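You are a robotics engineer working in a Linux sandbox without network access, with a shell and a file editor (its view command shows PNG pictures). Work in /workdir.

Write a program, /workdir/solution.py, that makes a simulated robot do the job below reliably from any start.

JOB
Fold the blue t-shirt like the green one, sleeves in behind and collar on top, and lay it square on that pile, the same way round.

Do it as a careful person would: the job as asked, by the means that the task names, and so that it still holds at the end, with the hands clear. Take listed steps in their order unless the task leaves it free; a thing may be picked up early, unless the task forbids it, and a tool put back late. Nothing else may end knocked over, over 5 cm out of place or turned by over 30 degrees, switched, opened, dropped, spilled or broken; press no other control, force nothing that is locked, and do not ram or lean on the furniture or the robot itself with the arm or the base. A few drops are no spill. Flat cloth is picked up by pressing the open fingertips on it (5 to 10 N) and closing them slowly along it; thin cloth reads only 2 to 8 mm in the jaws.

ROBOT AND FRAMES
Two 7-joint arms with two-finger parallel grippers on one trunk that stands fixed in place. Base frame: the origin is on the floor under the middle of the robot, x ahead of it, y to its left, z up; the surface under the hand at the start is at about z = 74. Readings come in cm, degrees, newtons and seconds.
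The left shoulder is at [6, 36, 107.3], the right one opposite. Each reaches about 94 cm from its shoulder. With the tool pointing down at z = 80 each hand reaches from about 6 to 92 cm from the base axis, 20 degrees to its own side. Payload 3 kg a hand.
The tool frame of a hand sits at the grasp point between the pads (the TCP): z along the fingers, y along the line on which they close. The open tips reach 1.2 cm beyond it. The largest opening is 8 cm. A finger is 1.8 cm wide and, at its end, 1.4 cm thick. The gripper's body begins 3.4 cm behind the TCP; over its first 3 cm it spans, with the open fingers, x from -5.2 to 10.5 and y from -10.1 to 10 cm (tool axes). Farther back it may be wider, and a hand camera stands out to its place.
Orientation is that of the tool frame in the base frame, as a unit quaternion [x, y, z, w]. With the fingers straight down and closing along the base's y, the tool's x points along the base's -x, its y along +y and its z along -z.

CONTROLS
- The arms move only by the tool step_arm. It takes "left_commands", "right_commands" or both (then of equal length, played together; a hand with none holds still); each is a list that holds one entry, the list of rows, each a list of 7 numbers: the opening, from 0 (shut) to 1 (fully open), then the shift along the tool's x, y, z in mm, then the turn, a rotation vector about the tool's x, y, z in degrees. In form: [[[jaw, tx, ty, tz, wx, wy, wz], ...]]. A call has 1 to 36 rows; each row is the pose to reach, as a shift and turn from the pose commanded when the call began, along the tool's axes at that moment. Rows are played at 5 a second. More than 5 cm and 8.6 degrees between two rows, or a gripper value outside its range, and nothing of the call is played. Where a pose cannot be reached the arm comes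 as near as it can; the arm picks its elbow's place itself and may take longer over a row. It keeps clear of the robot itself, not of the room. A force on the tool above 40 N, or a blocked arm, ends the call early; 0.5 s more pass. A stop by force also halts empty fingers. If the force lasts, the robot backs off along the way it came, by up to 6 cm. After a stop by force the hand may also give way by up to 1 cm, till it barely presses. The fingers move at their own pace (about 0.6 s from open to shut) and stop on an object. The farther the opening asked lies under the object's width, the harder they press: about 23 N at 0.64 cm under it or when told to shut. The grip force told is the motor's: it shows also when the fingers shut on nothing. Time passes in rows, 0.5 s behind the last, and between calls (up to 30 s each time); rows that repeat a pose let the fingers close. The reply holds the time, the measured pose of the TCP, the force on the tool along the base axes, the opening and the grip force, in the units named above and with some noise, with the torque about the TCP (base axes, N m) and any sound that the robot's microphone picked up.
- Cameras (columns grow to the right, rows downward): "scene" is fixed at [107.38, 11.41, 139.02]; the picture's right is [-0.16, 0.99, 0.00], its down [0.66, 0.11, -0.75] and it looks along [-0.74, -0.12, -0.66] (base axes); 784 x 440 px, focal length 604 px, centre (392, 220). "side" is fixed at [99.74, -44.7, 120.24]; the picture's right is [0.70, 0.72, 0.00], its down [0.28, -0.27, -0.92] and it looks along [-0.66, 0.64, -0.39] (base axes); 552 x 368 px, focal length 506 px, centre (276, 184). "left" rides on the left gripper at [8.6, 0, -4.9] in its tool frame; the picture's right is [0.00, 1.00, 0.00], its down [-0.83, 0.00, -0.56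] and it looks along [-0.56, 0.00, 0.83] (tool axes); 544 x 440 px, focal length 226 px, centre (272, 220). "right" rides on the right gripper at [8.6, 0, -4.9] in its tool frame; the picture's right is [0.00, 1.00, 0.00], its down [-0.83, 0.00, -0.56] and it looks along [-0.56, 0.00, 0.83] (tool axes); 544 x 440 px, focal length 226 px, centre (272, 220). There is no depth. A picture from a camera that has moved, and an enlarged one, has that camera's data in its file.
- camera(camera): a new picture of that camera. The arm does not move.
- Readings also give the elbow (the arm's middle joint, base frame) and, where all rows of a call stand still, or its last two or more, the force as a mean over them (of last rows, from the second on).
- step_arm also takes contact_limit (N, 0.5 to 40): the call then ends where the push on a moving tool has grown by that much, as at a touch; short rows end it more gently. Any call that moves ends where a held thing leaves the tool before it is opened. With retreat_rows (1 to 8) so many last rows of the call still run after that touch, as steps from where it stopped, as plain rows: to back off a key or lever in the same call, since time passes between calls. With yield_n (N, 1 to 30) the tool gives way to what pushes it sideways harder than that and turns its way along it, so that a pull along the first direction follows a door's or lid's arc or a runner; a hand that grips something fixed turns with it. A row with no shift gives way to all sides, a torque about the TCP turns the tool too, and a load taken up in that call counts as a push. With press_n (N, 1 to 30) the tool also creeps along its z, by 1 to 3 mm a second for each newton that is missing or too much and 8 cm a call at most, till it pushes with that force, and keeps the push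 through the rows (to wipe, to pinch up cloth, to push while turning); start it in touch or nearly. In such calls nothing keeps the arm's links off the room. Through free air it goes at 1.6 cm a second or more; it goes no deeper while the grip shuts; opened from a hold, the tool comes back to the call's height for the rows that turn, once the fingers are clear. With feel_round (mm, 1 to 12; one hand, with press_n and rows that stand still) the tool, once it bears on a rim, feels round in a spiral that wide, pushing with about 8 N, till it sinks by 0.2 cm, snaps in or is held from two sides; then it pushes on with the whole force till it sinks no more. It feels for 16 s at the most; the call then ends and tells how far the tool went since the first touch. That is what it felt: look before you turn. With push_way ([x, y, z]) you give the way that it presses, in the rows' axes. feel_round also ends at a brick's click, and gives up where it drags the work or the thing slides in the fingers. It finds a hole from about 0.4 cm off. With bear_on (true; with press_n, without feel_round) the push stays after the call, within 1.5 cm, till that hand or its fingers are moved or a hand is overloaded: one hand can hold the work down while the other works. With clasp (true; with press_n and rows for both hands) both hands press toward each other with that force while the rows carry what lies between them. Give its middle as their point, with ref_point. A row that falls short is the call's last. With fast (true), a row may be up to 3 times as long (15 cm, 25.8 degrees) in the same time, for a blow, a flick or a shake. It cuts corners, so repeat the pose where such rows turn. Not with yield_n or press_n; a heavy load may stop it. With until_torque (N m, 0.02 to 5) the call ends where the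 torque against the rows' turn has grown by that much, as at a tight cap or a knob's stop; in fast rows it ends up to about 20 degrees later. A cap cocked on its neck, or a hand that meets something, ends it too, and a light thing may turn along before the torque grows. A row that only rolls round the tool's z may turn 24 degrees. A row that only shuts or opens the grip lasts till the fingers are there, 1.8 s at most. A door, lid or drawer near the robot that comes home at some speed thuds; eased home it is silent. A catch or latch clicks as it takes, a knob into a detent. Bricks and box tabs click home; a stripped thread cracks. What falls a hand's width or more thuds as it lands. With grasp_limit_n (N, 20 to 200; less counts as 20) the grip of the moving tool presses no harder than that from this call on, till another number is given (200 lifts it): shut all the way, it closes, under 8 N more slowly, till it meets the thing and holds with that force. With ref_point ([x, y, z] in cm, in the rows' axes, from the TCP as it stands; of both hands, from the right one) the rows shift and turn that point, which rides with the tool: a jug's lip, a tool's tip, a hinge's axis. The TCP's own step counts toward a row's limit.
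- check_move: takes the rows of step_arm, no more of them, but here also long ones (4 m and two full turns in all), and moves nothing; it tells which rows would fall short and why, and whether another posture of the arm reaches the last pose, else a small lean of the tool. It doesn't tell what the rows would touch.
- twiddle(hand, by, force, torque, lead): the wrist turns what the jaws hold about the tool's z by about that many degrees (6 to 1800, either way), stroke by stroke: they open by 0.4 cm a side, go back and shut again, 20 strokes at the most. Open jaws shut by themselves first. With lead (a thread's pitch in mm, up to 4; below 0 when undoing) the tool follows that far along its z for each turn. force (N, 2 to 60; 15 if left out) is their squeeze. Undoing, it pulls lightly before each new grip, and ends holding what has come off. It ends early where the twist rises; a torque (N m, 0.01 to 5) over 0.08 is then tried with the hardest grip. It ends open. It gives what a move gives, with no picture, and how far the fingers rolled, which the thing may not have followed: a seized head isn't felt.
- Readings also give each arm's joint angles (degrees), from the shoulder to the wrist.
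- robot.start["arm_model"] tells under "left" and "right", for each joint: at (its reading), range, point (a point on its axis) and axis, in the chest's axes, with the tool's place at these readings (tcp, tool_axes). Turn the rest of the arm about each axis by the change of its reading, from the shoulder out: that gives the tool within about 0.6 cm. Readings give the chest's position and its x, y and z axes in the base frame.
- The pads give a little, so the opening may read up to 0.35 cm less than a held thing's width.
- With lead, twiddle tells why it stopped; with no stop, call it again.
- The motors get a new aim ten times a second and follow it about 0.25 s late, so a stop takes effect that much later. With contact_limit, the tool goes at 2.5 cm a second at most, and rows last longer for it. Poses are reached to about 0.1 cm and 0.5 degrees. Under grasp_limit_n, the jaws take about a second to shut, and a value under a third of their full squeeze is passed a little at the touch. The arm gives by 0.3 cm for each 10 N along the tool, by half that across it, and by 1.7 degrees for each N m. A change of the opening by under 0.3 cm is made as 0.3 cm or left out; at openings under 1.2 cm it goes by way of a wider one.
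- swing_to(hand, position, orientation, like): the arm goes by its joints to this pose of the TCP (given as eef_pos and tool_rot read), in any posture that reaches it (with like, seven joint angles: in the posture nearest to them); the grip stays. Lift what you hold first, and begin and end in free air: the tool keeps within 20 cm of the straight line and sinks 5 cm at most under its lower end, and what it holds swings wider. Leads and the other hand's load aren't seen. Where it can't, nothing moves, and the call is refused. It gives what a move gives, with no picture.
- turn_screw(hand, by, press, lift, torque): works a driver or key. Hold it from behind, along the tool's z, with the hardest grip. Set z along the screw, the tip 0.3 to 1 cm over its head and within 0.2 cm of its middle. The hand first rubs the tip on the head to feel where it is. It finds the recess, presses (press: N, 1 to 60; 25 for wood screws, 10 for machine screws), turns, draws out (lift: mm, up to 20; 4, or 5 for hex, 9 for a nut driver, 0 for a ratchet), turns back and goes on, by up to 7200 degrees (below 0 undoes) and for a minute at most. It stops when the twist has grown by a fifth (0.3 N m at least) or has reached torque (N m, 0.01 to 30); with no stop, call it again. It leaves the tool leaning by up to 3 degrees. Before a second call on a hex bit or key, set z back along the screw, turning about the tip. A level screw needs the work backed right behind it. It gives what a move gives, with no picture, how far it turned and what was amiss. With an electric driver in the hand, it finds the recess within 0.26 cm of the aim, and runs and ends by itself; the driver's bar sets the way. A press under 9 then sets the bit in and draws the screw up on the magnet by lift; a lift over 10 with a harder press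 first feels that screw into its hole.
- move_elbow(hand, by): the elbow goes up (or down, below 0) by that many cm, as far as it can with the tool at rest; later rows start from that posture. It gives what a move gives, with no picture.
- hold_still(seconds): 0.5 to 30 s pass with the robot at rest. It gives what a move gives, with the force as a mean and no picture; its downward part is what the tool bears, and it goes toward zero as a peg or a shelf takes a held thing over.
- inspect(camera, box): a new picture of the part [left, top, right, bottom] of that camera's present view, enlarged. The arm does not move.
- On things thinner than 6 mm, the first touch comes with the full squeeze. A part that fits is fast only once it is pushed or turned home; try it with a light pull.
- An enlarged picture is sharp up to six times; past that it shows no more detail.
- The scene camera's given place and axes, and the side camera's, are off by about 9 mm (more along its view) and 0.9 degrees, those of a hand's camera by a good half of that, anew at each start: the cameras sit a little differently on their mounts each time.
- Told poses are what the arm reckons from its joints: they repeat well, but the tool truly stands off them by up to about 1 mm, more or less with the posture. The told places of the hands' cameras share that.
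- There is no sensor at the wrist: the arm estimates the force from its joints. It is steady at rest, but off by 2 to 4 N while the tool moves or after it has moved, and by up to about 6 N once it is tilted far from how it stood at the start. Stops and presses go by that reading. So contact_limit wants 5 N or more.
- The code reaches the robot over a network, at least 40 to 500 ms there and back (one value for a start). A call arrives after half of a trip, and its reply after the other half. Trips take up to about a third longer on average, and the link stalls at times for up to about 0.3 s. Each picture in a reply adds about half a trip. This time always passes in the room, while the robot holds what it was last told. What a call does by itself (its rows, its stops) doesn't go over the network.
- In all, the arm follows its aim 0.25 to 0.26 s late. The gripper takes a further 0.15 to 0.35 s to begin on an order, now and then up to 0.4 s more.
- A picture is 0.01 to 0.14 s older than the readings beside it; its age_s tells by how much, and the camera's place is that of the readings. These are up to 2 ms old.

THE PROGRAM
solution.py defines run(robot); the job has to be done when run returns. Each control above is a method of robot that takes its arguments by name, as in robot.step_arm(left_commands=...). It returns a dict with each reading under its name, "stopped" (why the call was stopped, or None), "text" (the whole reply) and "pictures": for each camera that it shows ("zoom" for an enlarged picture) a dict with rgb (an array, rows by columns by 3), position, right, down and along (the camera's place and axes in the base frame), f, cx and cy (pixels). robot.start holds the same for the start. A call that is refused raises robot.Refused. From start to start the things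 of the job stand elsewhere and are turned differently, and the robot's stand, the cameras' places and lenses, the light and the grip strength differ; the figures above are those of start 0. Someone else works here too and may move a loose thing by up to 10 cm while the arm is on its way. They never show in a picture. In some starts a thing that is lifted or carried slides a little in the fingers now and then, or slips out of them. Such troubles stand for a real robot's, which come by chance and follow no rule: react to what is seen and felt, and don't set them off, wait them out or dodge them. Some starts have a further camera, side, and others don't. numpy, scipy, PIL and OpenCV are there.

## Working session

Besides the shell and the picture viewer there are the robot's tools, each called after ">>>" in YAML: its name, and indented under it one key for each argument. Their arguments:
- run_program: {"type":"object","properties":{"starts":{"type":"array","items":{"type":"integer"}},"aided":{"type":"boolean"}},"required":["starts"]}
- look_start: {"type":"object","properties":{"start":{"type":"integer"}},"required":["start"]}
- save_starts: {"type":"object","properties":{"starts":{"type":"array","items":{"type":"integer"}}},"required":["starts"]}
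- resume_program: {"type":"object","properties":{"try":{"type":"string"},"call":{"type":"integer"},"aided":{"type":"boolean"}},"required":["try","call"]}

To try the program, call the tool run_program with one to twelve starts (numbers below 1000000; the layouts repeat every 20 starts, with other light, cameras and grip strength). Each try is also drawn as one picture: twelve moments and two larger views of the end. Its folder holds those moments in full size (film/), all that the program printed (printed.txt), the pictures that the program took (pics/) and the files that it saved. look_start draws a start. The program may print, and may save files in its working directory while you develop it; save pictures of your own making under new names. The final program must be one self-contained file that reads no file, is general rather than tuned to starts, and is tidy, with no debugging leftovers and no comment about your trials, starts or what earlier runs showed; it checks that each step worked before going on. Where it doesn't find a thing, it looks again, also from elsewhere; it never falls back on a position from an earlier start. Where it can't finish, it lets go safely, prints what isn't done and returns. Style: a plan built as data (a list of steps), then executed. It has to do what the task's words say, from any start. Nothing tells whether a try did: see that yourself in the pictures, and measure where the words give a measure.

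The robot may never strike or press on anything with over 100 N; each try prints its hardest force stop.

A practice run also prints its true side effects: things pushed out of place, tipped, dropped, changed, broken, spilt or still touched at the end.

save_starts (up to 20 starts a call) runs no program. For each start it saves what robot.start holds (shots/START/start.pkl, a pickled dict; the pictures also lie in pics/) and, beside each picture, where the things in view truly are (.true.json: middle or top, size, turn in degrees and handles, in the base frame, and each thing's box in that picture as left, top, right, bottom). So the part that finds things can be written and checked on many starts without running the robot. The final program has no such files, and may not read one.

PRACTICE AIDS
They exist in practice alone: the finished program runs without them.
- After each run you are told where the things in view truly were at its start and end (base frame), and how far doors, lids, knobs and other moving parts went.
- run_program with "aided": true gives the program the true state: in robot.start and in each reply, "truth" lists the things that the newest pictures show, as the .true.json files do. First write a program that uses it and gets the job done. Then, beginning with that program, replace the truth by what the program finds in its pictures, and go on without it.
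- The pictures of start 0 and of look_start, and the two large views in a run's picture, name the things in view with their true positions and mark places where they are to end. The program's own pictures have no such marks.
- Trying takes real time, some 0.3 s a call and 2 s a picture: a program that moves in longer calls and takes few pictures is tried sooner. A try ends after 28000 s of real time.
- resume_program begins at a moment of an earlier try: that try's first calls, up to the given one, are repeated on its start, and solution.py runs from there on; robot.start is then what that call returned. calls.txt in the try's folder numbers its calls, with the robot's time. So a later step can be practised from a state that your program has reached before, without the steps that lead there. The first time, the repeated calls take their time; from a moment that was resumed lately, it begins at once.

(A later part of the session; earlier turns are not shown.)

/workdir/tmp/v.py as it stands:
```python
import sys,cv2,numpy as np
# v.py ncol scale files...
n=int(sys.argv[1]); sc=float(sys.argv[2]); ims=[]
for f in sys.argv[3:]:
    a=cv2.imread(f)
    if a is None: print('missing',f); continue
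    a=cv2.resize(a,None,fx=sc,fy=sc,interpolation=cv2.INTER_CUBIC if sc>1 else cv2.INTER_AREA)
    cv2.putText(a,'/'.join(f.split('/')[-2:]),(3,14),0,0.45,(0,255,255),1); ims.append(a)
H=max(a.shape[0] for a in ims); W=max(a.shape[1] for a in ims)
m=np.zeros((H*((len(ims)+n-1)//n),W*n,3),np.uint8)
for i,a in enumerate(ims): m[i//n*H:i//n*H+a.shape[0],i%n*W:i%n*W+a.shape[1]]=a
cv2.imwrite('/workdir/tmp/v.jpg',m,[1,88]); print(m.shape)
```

View /workdir/tmp/v1.jpg

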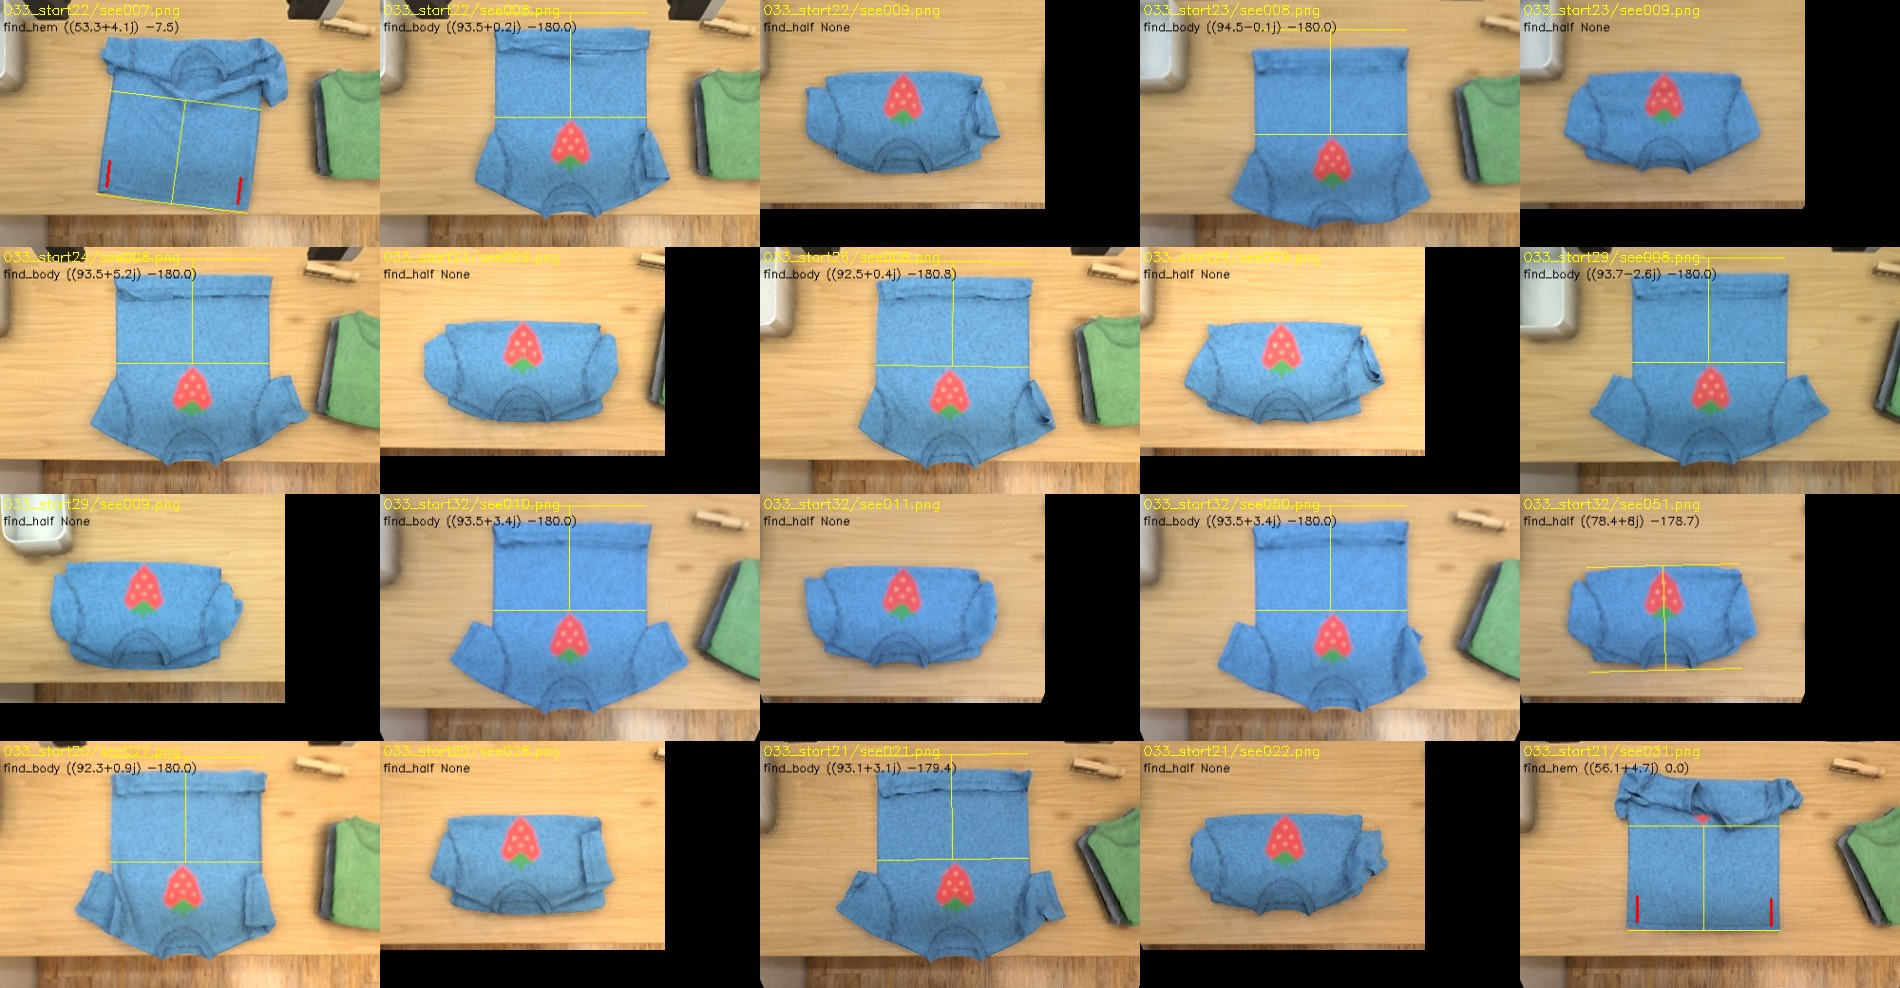

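View /workdir/tmp/v.jpg

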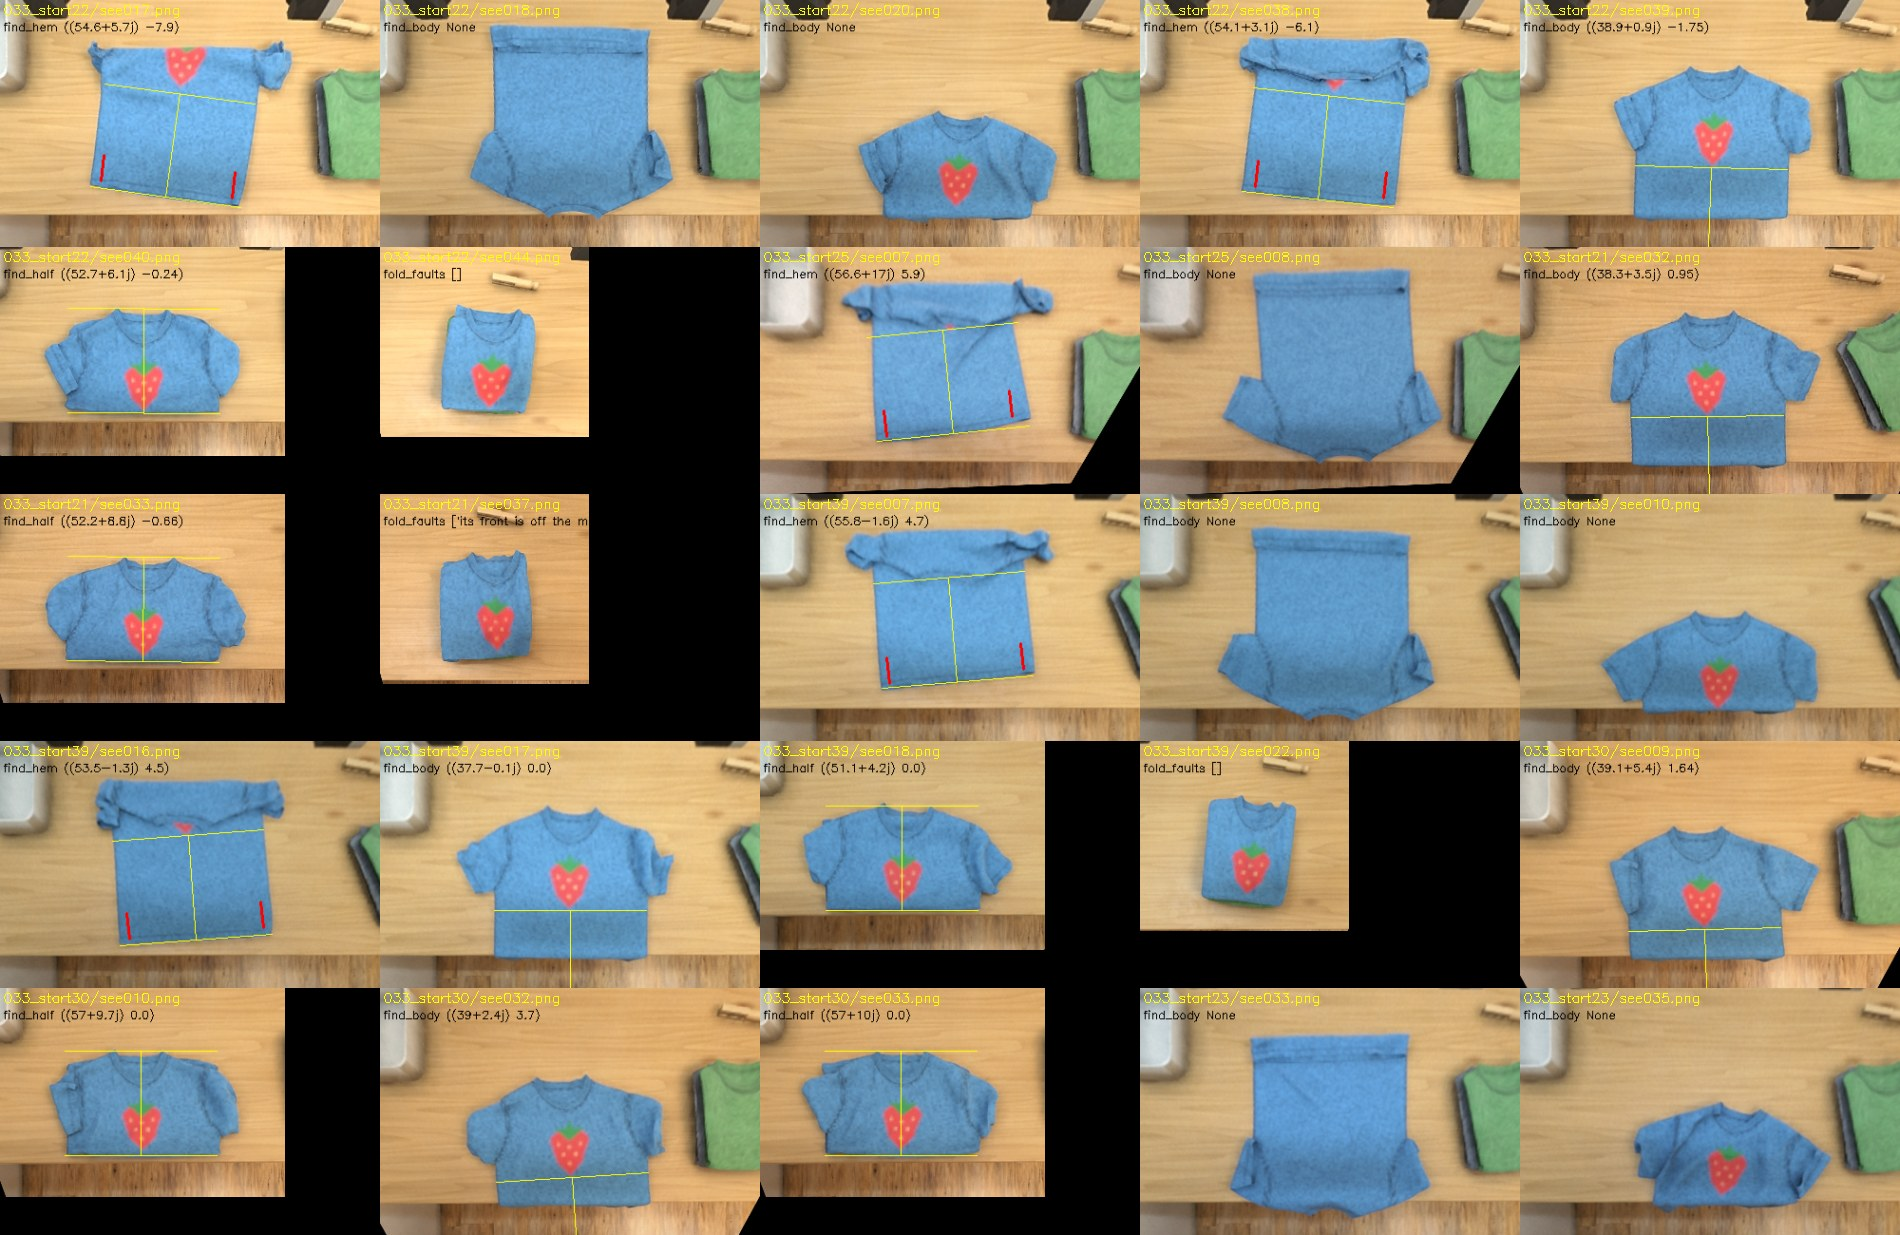

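```bash
cd /workdir/runs; f(){ for n in ${@:2}; do printf "033_start$1/see%03d.png " $n; done; }; python ../tmp/v.py 5 0.95 $(f 20 7 17 38 39) $(f 22 28 29) $(f 23 40 41) $(f 24 28) $(f 26 15 20 26) $(f 29 16 27) $(f 30 20 44 45) $(f 32 18 19) $(f 36 9 10) $(f 30 7 52) $(f 26 32) $(f 21 30); cp ../tmp/v.jpg ../tmp/v1.jpg; grep -B3 -A1 "passed its limit" 033_start2[26]/log.txt | cut -c1-300; grep -A8 "STEP draw" 033_start29/log.txt | tail -32 | cut -c1-200; ls 033_start29/plan05*; grep -B4 -A2 "fell short" 033_start30/log.txt | head -20 | cut -c1-420
```

```text
(1235, 1900, 3)
033_start22/log.txt-[ 3898] 595s swing swing<approach<lay_by_shoulders r:[87.2,-19.4,94.0]F[-2,2,-1]w7.99q[10,52,4,65,-12,45,24] 
033_start22/log.txt-[ 3900] 599s swing swing<approach<lay_by_shoulders l:[66.8,0.4,94.0]F[1,3,0]w4.83q[8,38,28,87,-19,59,71] 
033_start22/log.txt-[ 3906] 601s step_ pinch<take<lay_by_shoulders l:[66.9,0.5,76.0]F[1,2,1]w4.40q[12,55,22,85,-26,44,75] r:[87.3,-19.3,75.9]F[0,2,-1]w4.35q[11,71,2,58,-13,32,26] 
033_start22/log.txt:[ 3914] 602s step_ pinch<take<lay_by_shoulders l:[66.9,0.4,75.8]F[0,2,2]w2.18q[13,55,21,86,-26,43,75] r:[87.6,-19.3,75.5]F[0,2,0]w2.18q[11,72,2,55,-13,34,26] stopped in row 4 (right hand): the force on the tool passed its limit at 40 N (the readings are from after the stop); the 
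033_start22/log.txt-[ 3950] 608s step_ pinch<take<lay_by_shoulders l:[66.9,0.4,75.7]F[-1,0,8]w0.50q[13,56,21,86,-26,43,75] r:[87.8,-19.2,75.5]F[-4,3,6]w0.17q[11,73,2,54,-13,34,25] 
--
033_start26/log.txt-[ 5080] 867s step_ pinch<take<take_tip l:[56.0,10.1,76.8]F[-2,-1,1]w4.36q[17,34,9,122,-12,24,20] 
033_start26/log.txt-[ 5126] 875s step_ pinch<take<take_tip l:[56.1,10.1,76.2]F[0,1,8]w0.62q[17,35,9,122,-12,23,20] 
033_start26/log.txt-[ 5161] 876s step_ take<take_tip<take_single_corner l:[55.8,10.2,79.2]F[-2,-2,-2]w0.44q[16,30,10,124,-11,26,19] 
033_start26/log.txt:[ 5195] 877s step_ lay_in_line<draw_out<run l:[55.8,10.2,79.7]F[-1,-1,-1]w0.44q[16,30,10,124,-11,27,19] stopped in row 2 (left hand): the force on the tool passed its limit at 40 N (the readings are from after the stop); the commanded pose is now the measured one
033_start26/log.txt:[ 5195] FAILED lay_in_line<draw_out<run the arm was stopped: stopped in row 2 (left hand): the force on the tool passed its limit at 40 N (the readings are from after the stop); the commanded pose is now the measured one
033_start26/log.txt-[ 5218] 879s step_ let_go<run<run r:[38.0,-50.0,110.0]F[2,0,0]w4.77q[-14,-38,-9,149,-6,68,-10] 
[ 5583] 1062s step_ take<take_tip<draw_out l:[52.7,5.3,79.5]F[-1,1,1]w0.00q[16,31,16,124,-17,28,45] 
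[ 5587] 1064s step_ release<take<take_tip l:[52.7,5.2,86.5]F[-2,0,2]w4.01q[13,21,20,125,-12,35,42] 
--
[ 5643] STEP draw the shirt out by two opposite corners
[ 5643] LINE 22.6
[ 5643] GRIP left 5.9 (52.8+5.4j) 0
[ 5644] 1098s swing swing<rest<take_tip r:[44.0,-42.0,106.0]F[1,1,-1]w7.99q[-8,-28,-1,148,0,60,0] 
[ 5646] 1101s swing swing<approach<take_tip l:[52.8,5.5,94.0]F[-2,1,2]w4.79q[9,13,25,124,-7,44,38] 
[ 5649] 1104s step_ pinch<take<take_tip l:[52.8,5.4,76.6]F[0,0,2]w4.49q[16,35,15,122,-20,26,47] 
[ 5658] 1106s step_ pinch<take<take_tip l:[52.8,5.3,76.0]F[0,1,4]w0.00q[17,36,15,122,-21,25,48] 
[ 5663] 1107s step_ take<take_tip<draw_out l:[52.8,5.4,79.4]F[-1,0,1]w0.00q[15,31,17,124,-18,28,46] 
[ 5670] 1110s step_ release<take<take_tip l:[52.7,5.4,86.5]F[0,-2,2]w4.01q[12,21,21,125,-13,36,42] 
--
[ 5740] STEP draw the shirt out by two opposite corners
[ 5740] LINE 22.5
[ 5740] GRIP left 5.7 (52.8+5.4j) 0
[ 5744] 1145s swing swing<rest<take_tip r:[44.0,-42.0,106.0]F[2,2,0]w7.99q[-8,-28,0,149,0,60,0] 
[ 5746] 1147s swing swing<approach<take_tip l:[52.8,5.4,94.0]F[-2,0,2]w4.79q[11,13,22,124,-7,44,38] 
[ 5748] 1149s step_ pinch<take<take_tip l:[52.8,5.4,76.7]F[-1,0,1]w4.49q[18,34,14,123,-18,25,46] 
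[ 5765] 1152s step_ pinch<take<take_tip l:[52.8,5.3,75.5]F[0,0,6]w0.00q[19,36,13,122,-19,24,47] 
[ 5771] 1153s step_ take<take_tip<draw_out l:[52.8,5.4,79.3]F[0,0,0]w0.00q[17,30,15,124,-17,27,45] 
[ 5778] 1156s step_ release<take<take_tip l:[52.8,5.5,86.4]F[0,0,2]w4.01q[14,21,18,125,-12,35,41] 
--
[ 5858] STEP draw the shirt out by two opposite corners
[ 5858] LINE 22.5
[ 5858] GRIP left 5.6 (52.2+6j) 0
[ 5860] 1192s swing swing<rest<take_tip r:[44.0,-42.0,106.0]F[1,1,-1]w7.99q[-8,-28,0,149,0,59,0] 
[ 5862] 1195s swing swing<approach<take_tip l:[52.2,6.1,94.0]F[0,-2,1]w4.79q[24,11,9,126,-2,44,34] 
[ 5865] 1197s step_ pinch<take<take_tip l:[52.2,5.8,76.6]F[-1,0,2]w4.39q[26,33,6,125,-8,23,38] 
[ 5873] 1200s step_ pinch<take<take_tip l:[52.2,5.9,75.8]F[0,-1,2]w0.00q[27,34,6,124,-8,22,39] 
[ 5876] 1201s step_ take<take_tip<draw_out l:[52.2,6.0,79.5]F[0,0,0]w0.00q[26,28,6,126,-7,26,38] 
[ 5880] 1204s step_ release<take<take_tip l:[52.1,6.1,86.5]F[-2,0,0]w4.01q[25,19,8,128,-5,34,36] 
033_start29/plan050.png
033_start29/plan051.png
033_start29/plan052.png
033_start29/plan053.png
033_start29/plan054.png
033_start29/plan055.png
033_start29/plan056.png
033_start29/plan057.png
033_start29/plan058.png
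033_start29/plan059.png
[ 2063] 255s step_ pinch<take<take_tuck_line l:[59.2,1.8,76.0]F[0,1,2]w4.81q[39,42,-10,113,-58,8,89] r:[75.8,1.9,76.0]F[-2,2,1]w4.79q[14,72,27,56,-32,52,-140] 
[ 2133] 262s step_ pinch<take<take_tuck_line l:[59.4,1.8,76.0]F[1,0,9]w0.61q[39,42,-10,113,-58,7,89] r:[75.9,2.0,75.8]F[-1,1,7]w0.72q[14,73,26,55,-32,52,-140] 
[ 2147] 264s step_ take<take_tuck_line<lay_on_pile l:[59.2,2.0,79.0]F[1,0,-1]w0.49q[37,37,-8,116,-56,10,85] r:[75.7,2.0,78.9]F[0,-1,1]w0.70q[13,68,27,59,-31,53,-139] 
[ 2164] 266s step_ release<take<take_tuck_line l:[59.2,2.1,80.3]F[0,-2,-2]w3.99q[36,35,-7,117,-54,11,83]  left hand out of reach, approached as far as the arm can: row 5 (row 5: the arm would meet the other arm; short by 0.7 cm and 0.0 degrees)
[ 2164] FAILED release<take<take_tuck_line a hand fell short of its pose
[ 2172] 267s step_ let_go<run<run l:[59.2,2.0,80.3]F[0,-2,-2]w4.79q[36,35,-7,117,-54,11,83]  left hand out of reach, approached as far as the arm can: row 2 (row 2: the arm would meet the other arm; short by 4.0 cm and 0.0 degrees)
[ 2172] FAILED let_go<run<run a hand fell short of its pose
[ 2193] 270s swing swing<rest<let_go l:[44.0,42.0,106.0]F[0,-1,0]w4.79q[-8,-28,0,149,0,59,0] 
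[ 2240] 275s step_ lay_in_line<let_go<run r:[69.7,17.6,129.4]F[1,0,2]w0.65q[31,33,14,57,-10,46,3] 
--
[ 4436] 727s step_ pinch<take<take_tuck_line l:[59.5,2.2,76.0]F[1,-1,4]w4.79q[38,42,-10,113,-57,8,88] r:[76.1,2.2,76.0]F[0,1,1]w4.80q[14,74,28,53,-33,54,-140] 
[ 4474] 730s step_ pinch<take<take_tuck_line l:[59.6,2.2,76.0]F[1,0,7]w0.40q[39,42,-10,113,-57,7,88] r:[76.2,2.2,75.8]F[1,1,8]w0.60q[14,74,28,52,-33,53,-139] 
[ 4485] 731s step_ take<take_tuck_line<lay_on_pile l:[59.4,2.2,79.2]F[0,0,-1]w0.40q[36,37,-7,116,-54,10,84] r:[75.8,2.2,79.0]F[-1,3,0]w0.58q[13,69,28,58,-33,54,-138] 
[ 4503] 733s step_ release<take<take_tuck_line l:[59.4,2.2,80.3]F[1,0,0]w4.00q[36,35,-7,117,-53,11,82]  left hand out of reach, approached as far as the arm can: row 5 (row 5: the arm would meet the other arm; short by 0.9 cm and 0.0 degrees)
[ 4503] FAILED release<take<take_tuck_line a hand fell short of its pose
[ 4513] 734s step_ let_go<run<run l:[59.4,2.2,80.4]F[1,0,-1]w4.80q[36,35,-7,117,-53,11,82]  left hand out of reach, approached as far as the arm can: row 2 (row 2: the arm would meet the other arm; short by 3.9 cm and 0.0 degrees)
[ 4513] FAILED let_go<run<run a hand fell short of its pose
[ 4535] 737s swing swing<rest<let_go l:[44.0,42.0,106.0]F[2,1,-1]w4.80q[-8,-28,-1,148,0,60,0] 
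[ 4578] 743s step_ lay_in_line<let_go<run r:[69.9,17.6,129.6]F[-1,1,0]w0.46q[31,33,15,59,-11,43,4] 
```

View /workdir/tmp/v1.jpg

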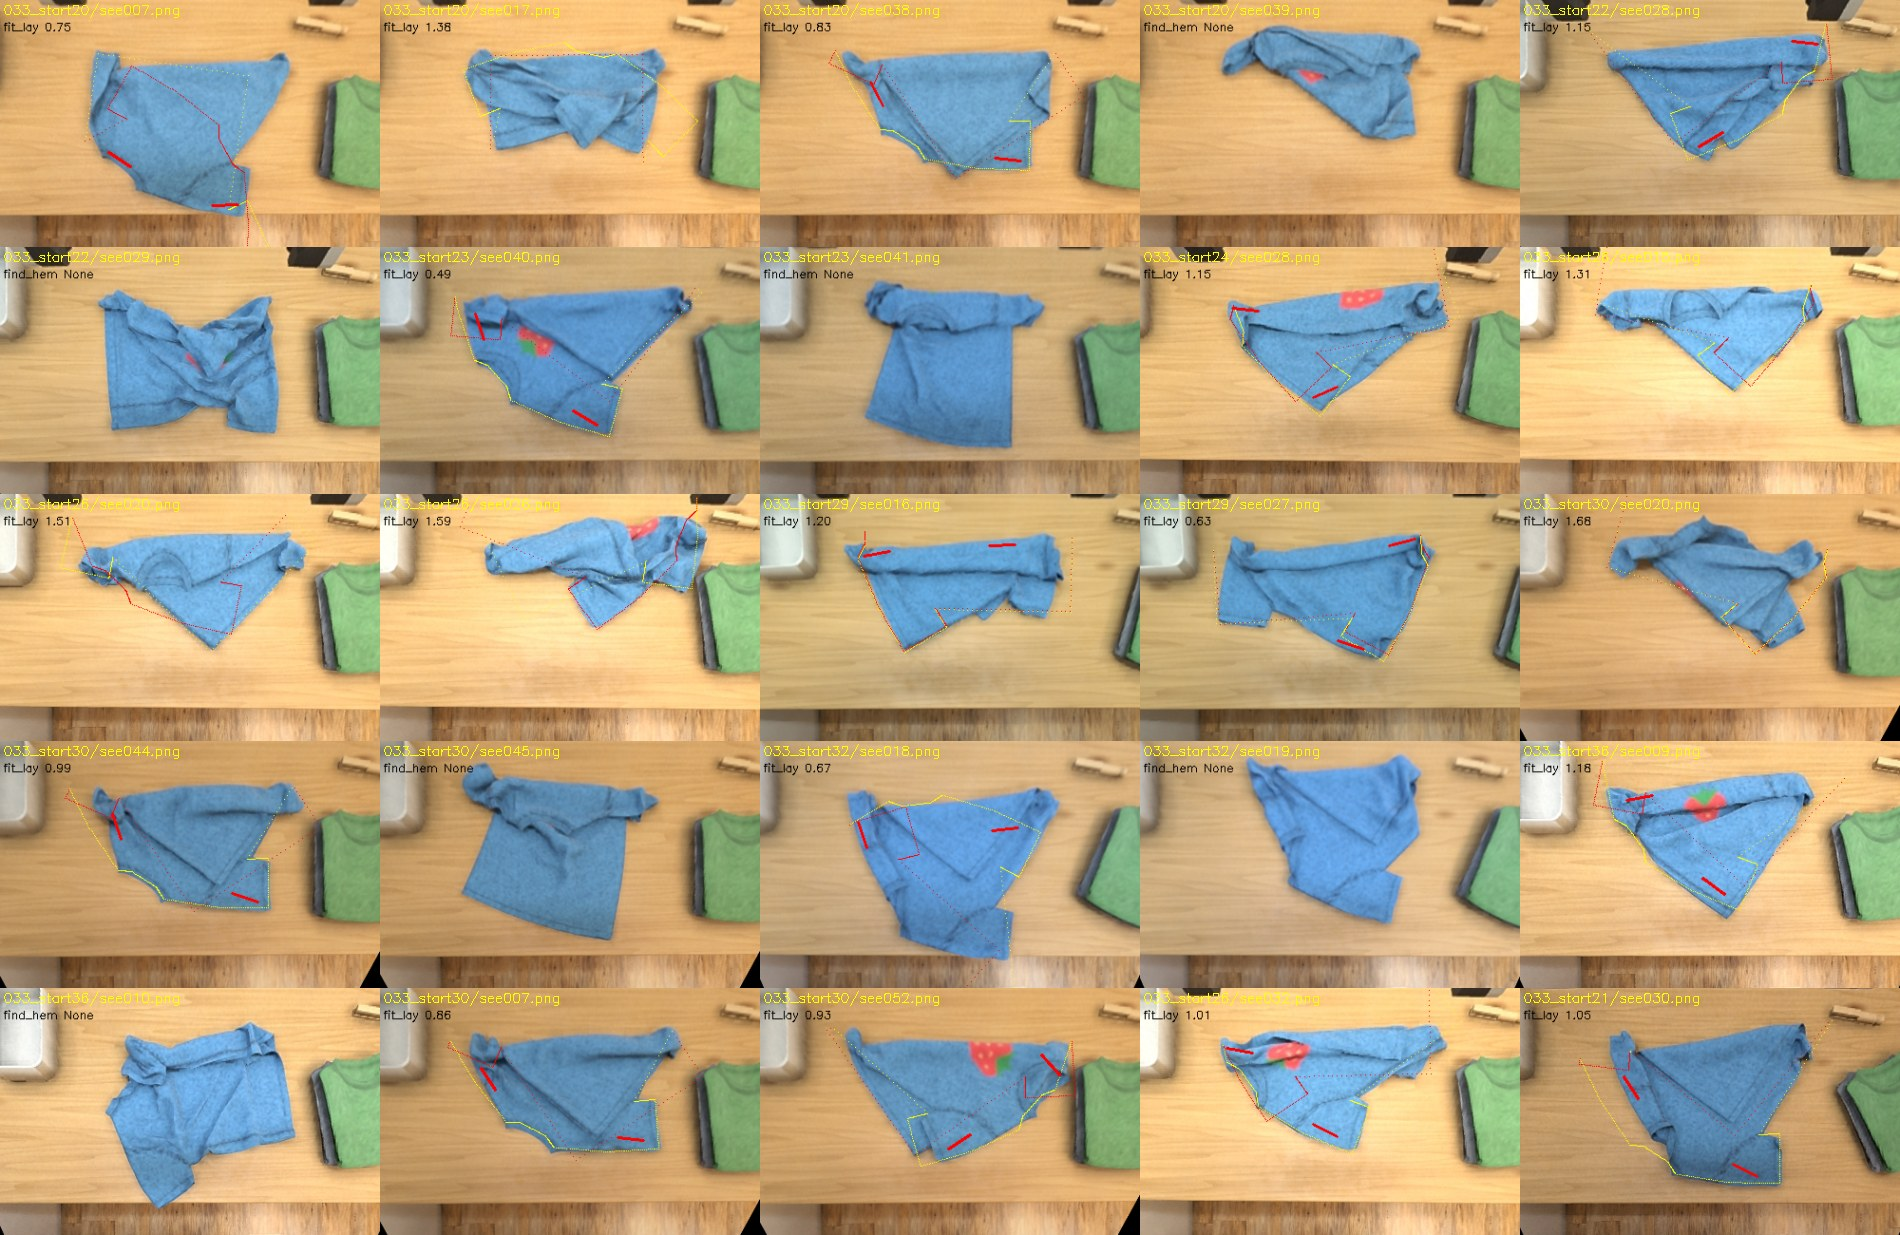

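```bash
cd /workdir; ls; wc -l src/*.py dev/*.py; cat src/a_base.py
```

```text
dev
pics
runs
shots
solution.py
src
src_031
start0
tmp
  223 src/a_base.py
  106 src/b_see.py
   81 src/c_find.py
  165 src/c_model.py
  348 src/d_unfold.py
  263 src/f_fold.py
   30 dev/dry.py
   19 dev/e1.py
   13 dev/e10.py
   12 dev/e11.py
   12 dev/e12.py
   22 dev/e13.py
   19 dev/e14.py
   13 dev/e15.py
   24 dev/e16.py
   23 dev/e17.py
   18 dev/e18.py
   30 dev/e19.py
   18 dev/e2.py
   74 dev/e20.py
   12 dev/e3.py
   18 dev/e4.py
   12 dev/e5.py
   11 dev/e6.py
   11 dev/e7.py
   26 dev/e8.py
   17 dev/e9.py
   84 dev/hook.py
  117 dev/lib0.py
    8 dev/r1.py
   17 dev/r2.py
   12 dev/r3.py
   10 dev/r4.py
 1868 total
"""Fold the blue t-shirt like the green one and leave it square on the pile.

Units are cm, degrees and newtons. Places on the table are complex numbers x + iy.
"""
from collections import namedtuple
from contextlib import suppress

import cv2
import numpy as np
from scipy import ndimage, optimize, stats
from scipy.spatial.transform import Rotation

HANDS = ("left", "right")
SIDE = {"left": 1, "right": -1}
OTHER = {"left": "right", "right": "left"}
SHOULDER = {"left": np.array([6.0, 36.0, 107.3]), "right": np.array([6.0, -36.0, 107.3])}
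TABLE = 74.0
PILE_TOP = TABLE + 4.2
TOUCH = 1.6  # height of the TCP over a surface on which the fingertips rest
UP = np.array([0.0, 0.0, 1.0])


class Failed(Exception):
    """A step did not do what it should."""


# ---------------------------------------------------------------- geometry

def cis(degrees):
    return np.exp(1j * np.radians(degrees))


def heading(vector):
    return np.degrees(np.angle(vector))


def wrap(degrees, period=360):
    return (degrees + period / 2) % period - period / 2


def at(place, z):
    return np.array([place.real, place.imag, z], float)


def flat(point):
    return complex(point[0], point[1])


def tool(spin, lean=0.0, toward=None):
    """Fingers down, the camera opposite the heading spin, the tips leaning toward a heading."""
    toward = np.radians(spin if toward is None else toward)
    tilt = Rotation.from_rotvec(np.radians(lean) * np.array([np.sin(toward), -np.cos(toward), 0.0]))
    return tilt * Rotation.from_euler("z", spin, degrees=True) * Rotation.from_quat([0, 1, 0, 0])


def bearing(hand, place):
    return heading(place - flat(SHOULDER[hand]))


def spare_reach(hand, point, rot):
    """How much farther the wrist could be from the shoulder in this pose."""
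    axis = rot.apply(UP)
    span = point - 20.7 * axis - SHOULDER[hand]
    along = span @ axis
    return 71.9 - np.hypot(np.linalg.norm(span - along * axis) - 8.8, along)


def within_reach(hand, point, rot, spare=2.0):
    """The orientation rot, leaned away from the shoulder as far as the point calls for."""
    away = np.radians(bearing(hand, flat(point)))
    axis = np.array([np.sin(away), -np.cos(away), 0.0])
    options = [Rotation.from_rotvec(np.radians(lean) * axis) * rot for lean in range(0, 72, 2)]
    return max(options, key=lambda option: min(spare_reach(hand, point, option), spare))


Way = namedtuple("Way", "point rot jaw", defaults=(None, None, None))


def way(hand, place, z, rot, jaw=None):
    point = at(place, z)
    return Way(point, within_reach(hand, point, rot), jaw)


def radial(hand, place, z, lean=0.0, jaw=None):
    """A pose whose jaws close across the line from the shoulder."""
    return way(hand, place, z, tool(bearing(hand, place), lean), jaw)


# ---------------------------------------------------------------- the robot

class Rig:
    """Moves the hands through poses in the base frame and takes corrected pictures."""

    def __init__(self, robot):
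        self.robot = robot
        self.state = robot.start
        self.aim = {hand: self.pose(hand) for hand in HANDS}
        self.jaw = {hand: 0.0 if self.width(hand) < 1.5 else min(self.width(hand) / 8, 1.0) for hand in HANDS}
        self.mount = {hand: (np.zeros(3), 0.0) for hand in HANDS}

    def pose(self, hand):
        return np.array(self.state[hand + "_eef_pos"], float), Rotation.from_quat(self.state[hand + "_tool_rot"])

    def point(self, hand):
        return self.pose(hand)[0]

    def width(self, hand):
        return self.state[hand + "_gripper_width"]

    def holds(self, hand):
        return self.jaw[hand] == 0 and self.width(hand) > 0.06

    def require_hold(self, *hands):
        for hand in hands:
            if not self.holds(hand):
                raise Failed(f"the {hand} hand has no cloth")

    def call(self, name, **arguments):
        try:
            self.state = getattr(self.robot, name)(**arguments)
        except self.robot.Refused as refusal:
            raise Failed(f"{name} was refused: {refusal}") from None

    def rows(self, tracks):
        rows = {}
        for hand, track in tracks.items():
            point, rot = self.aim[hand]
            rows[hand + "_commands"] = [[
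                np.r_[w.jaw or 0, rot.inv().apply(w.point - point) * 10,
                      (rot.inv() * w.rot).as_rotvec(degrees=True)].tolist() for w in track]]
        return rows

    def can_follow(self, ways):
        """Whether the hands could go through these waypoints."""
        try:
            return "short" not in self.robot.check_move(**self.rows(ways))["text"]
        except self.robot.Refused:
            return False

    def play(self, tracks, may_stop=False, **options):
        """Play one list of poses per hand, all of one length."""
        for first in range(0, len(next(iter(tracks.values()))), 36):
            rows = self.rows({hand: track[first:first + 36] for hand, track in tracks.items()})
            self.call("step_arm", **rows, **options)
            stopped, worst = self.state["stopped"], 0.0
            for hand, track in tracks.items():
                last = track[first:first + 36][-1]
                miss = np.linalg.norm(self.point(hand) - last.point)
                worst = max(worst, miss)
                follows = not stopped and "press_n" not in options and miss < 0.8
                self.aim[hand] = (last.point, last.rot) if follows else self.pose(hand)
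                if not stopped or self.jaw[hand] > 0:
                    self.jaw[hand] = last.jaw
            if stopped and may_stop:
                return
            if stopped:
                raise Failed(f"the arm was stopped: {stopped}")
            if worst > 2.5 and "press_n" not in options:
                raise Failed("a hand fell short of its pose")

    def move(self, ways, step=4.5, **options):
        """Go through each hand's waypoints, the hands keeping time with each other."""
        now = {hand: Way(*self.aim[hand], self.jaw[hand]) for hand in ways}
        tracks = {hand: [] for hand in ways}
        for index in range(max(map(len, ways.values()))):
            goal = {}
            for hand, points in ways.items():
                given = points[min(index, len(points) - 1)]
                goal[hand] = Way(*(old if new is None else new for old, new in zip(now[hand], given)))
            turn = {hand: (now[hand].rot.inv() * goal[hand].rot).as_rotvec() for hand in ways}
            count = int(max(max(np.linalg.norm(goal[hand].point - now[hand].point) / step,
                                np.degrees(np.linalg.norm(turn[hand])) / 8) for hand in ways)) + 1
            for hand in ways:
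                a, b = now[hand], goal[hand]
                tracks[hand] += [Way(a.point + (b.point - a.point) * t, a.rot * Rotation.from_rotvec(turn[hand] * t),
                                     a.jaw * (1 - t) + b.jaw * t) for t in np.arange(1, count + 1) / count]
            now = goal
        self.play(tracks, **options)

    def swing(self, hand, goal):
        """Go to a pose in free air, in a posture with the elbow up and a little outward."""
        away = bearing(hand, flat(goal.point))
        inward = wrap(-SIDE[hand] * (heading(flat(goal.rot.apply([0, 1, 0]))) - 90 - away) - 40) + 40
        like = [-SIDE[hand] * away - 35, 25, 35, 100, -20, 60, np.clip(15 - inward, -150, 150)]
        try:
            self.call("swing_to", hand=hand, position=goal.point.tolist(),
                      orientation=goal.rot.as_quat().tolist(), like=like)
        except Failed:
            self.move({hand: [goal]})
        self.aim[hand] = self.pose(hand)
        if self.state["stopped"]:
            raise Failed(f"the arm was stopped: {self.state['stopped']}")
        if goal.jaw is not None and abs(goal.jaw - self.jaw[hand]) > 0.01:
            self.move({hand: [Way(jaw=goal.jaw)]})

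    def pinch(self, spots, surface=TABLE, opening=0.55, force=7.5, hover=0.3):
        """Press the open fingertips on the cloth and close them; spots maps hands to (place, rot)."""
        self.move({hand: [Way(at(place, surface + 9), rot, opening), Way(at(place, surface + TOUCH + hover))]
                   for hand, (place, rot) in spots.items()})
        for jaws in ([opening] * 3 + [opening / 2, 0, 0], [0, 0], [0, 0]):
            self.play({hand: [Way(*self.aim[hand], jaw) for jaw in jaws] for hand in spots},
                      may_stop=True, press_n=force)
            if not self.state["stopped"]:
                return
        raise Failed(f"the pinch was stopped: {self.state['stopped']}")

    def picture(self, hand, around=None):
        """A picture of the hand's camera, enlarged to the given points if there are any."""
        if around is None:
            return self.corrected(hand, self.robot.camera(camera=hand)["pictures"][hand])
        point, rot = self.pose(hand)
        lens = dict(position=point + rot.apply([8.6, 0, -4.9]), right=rot.apply([0, 1, 0]),
                    down=rot.apply([-0.83, 0, -0.56]), along=rot.apply([-0.56, 0, 0.83]), f=226, cx=272, cy=220)
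        pixels = project(lens, np.array(around))
        box = np.clip(np.r_[pixels.min(0), pixels.max(0)], 0, [544, 440] * 2).astype(int).tolist()
        return self.corrected(hand, self.robot.inspect(camera=hand, box=box)["pictures"]["zoom"])

    def corrected(self, hand, picture):
        shift, roll = self.mount[hand]
        right, down, along = (np.array(picture[key], float) for key in ("right", "down", "along"))
        return dict(picture, position=picture["position"] + shift @ [right, down, along],
                    right=right + roll * down, down=down - roll * right, along=along)
```

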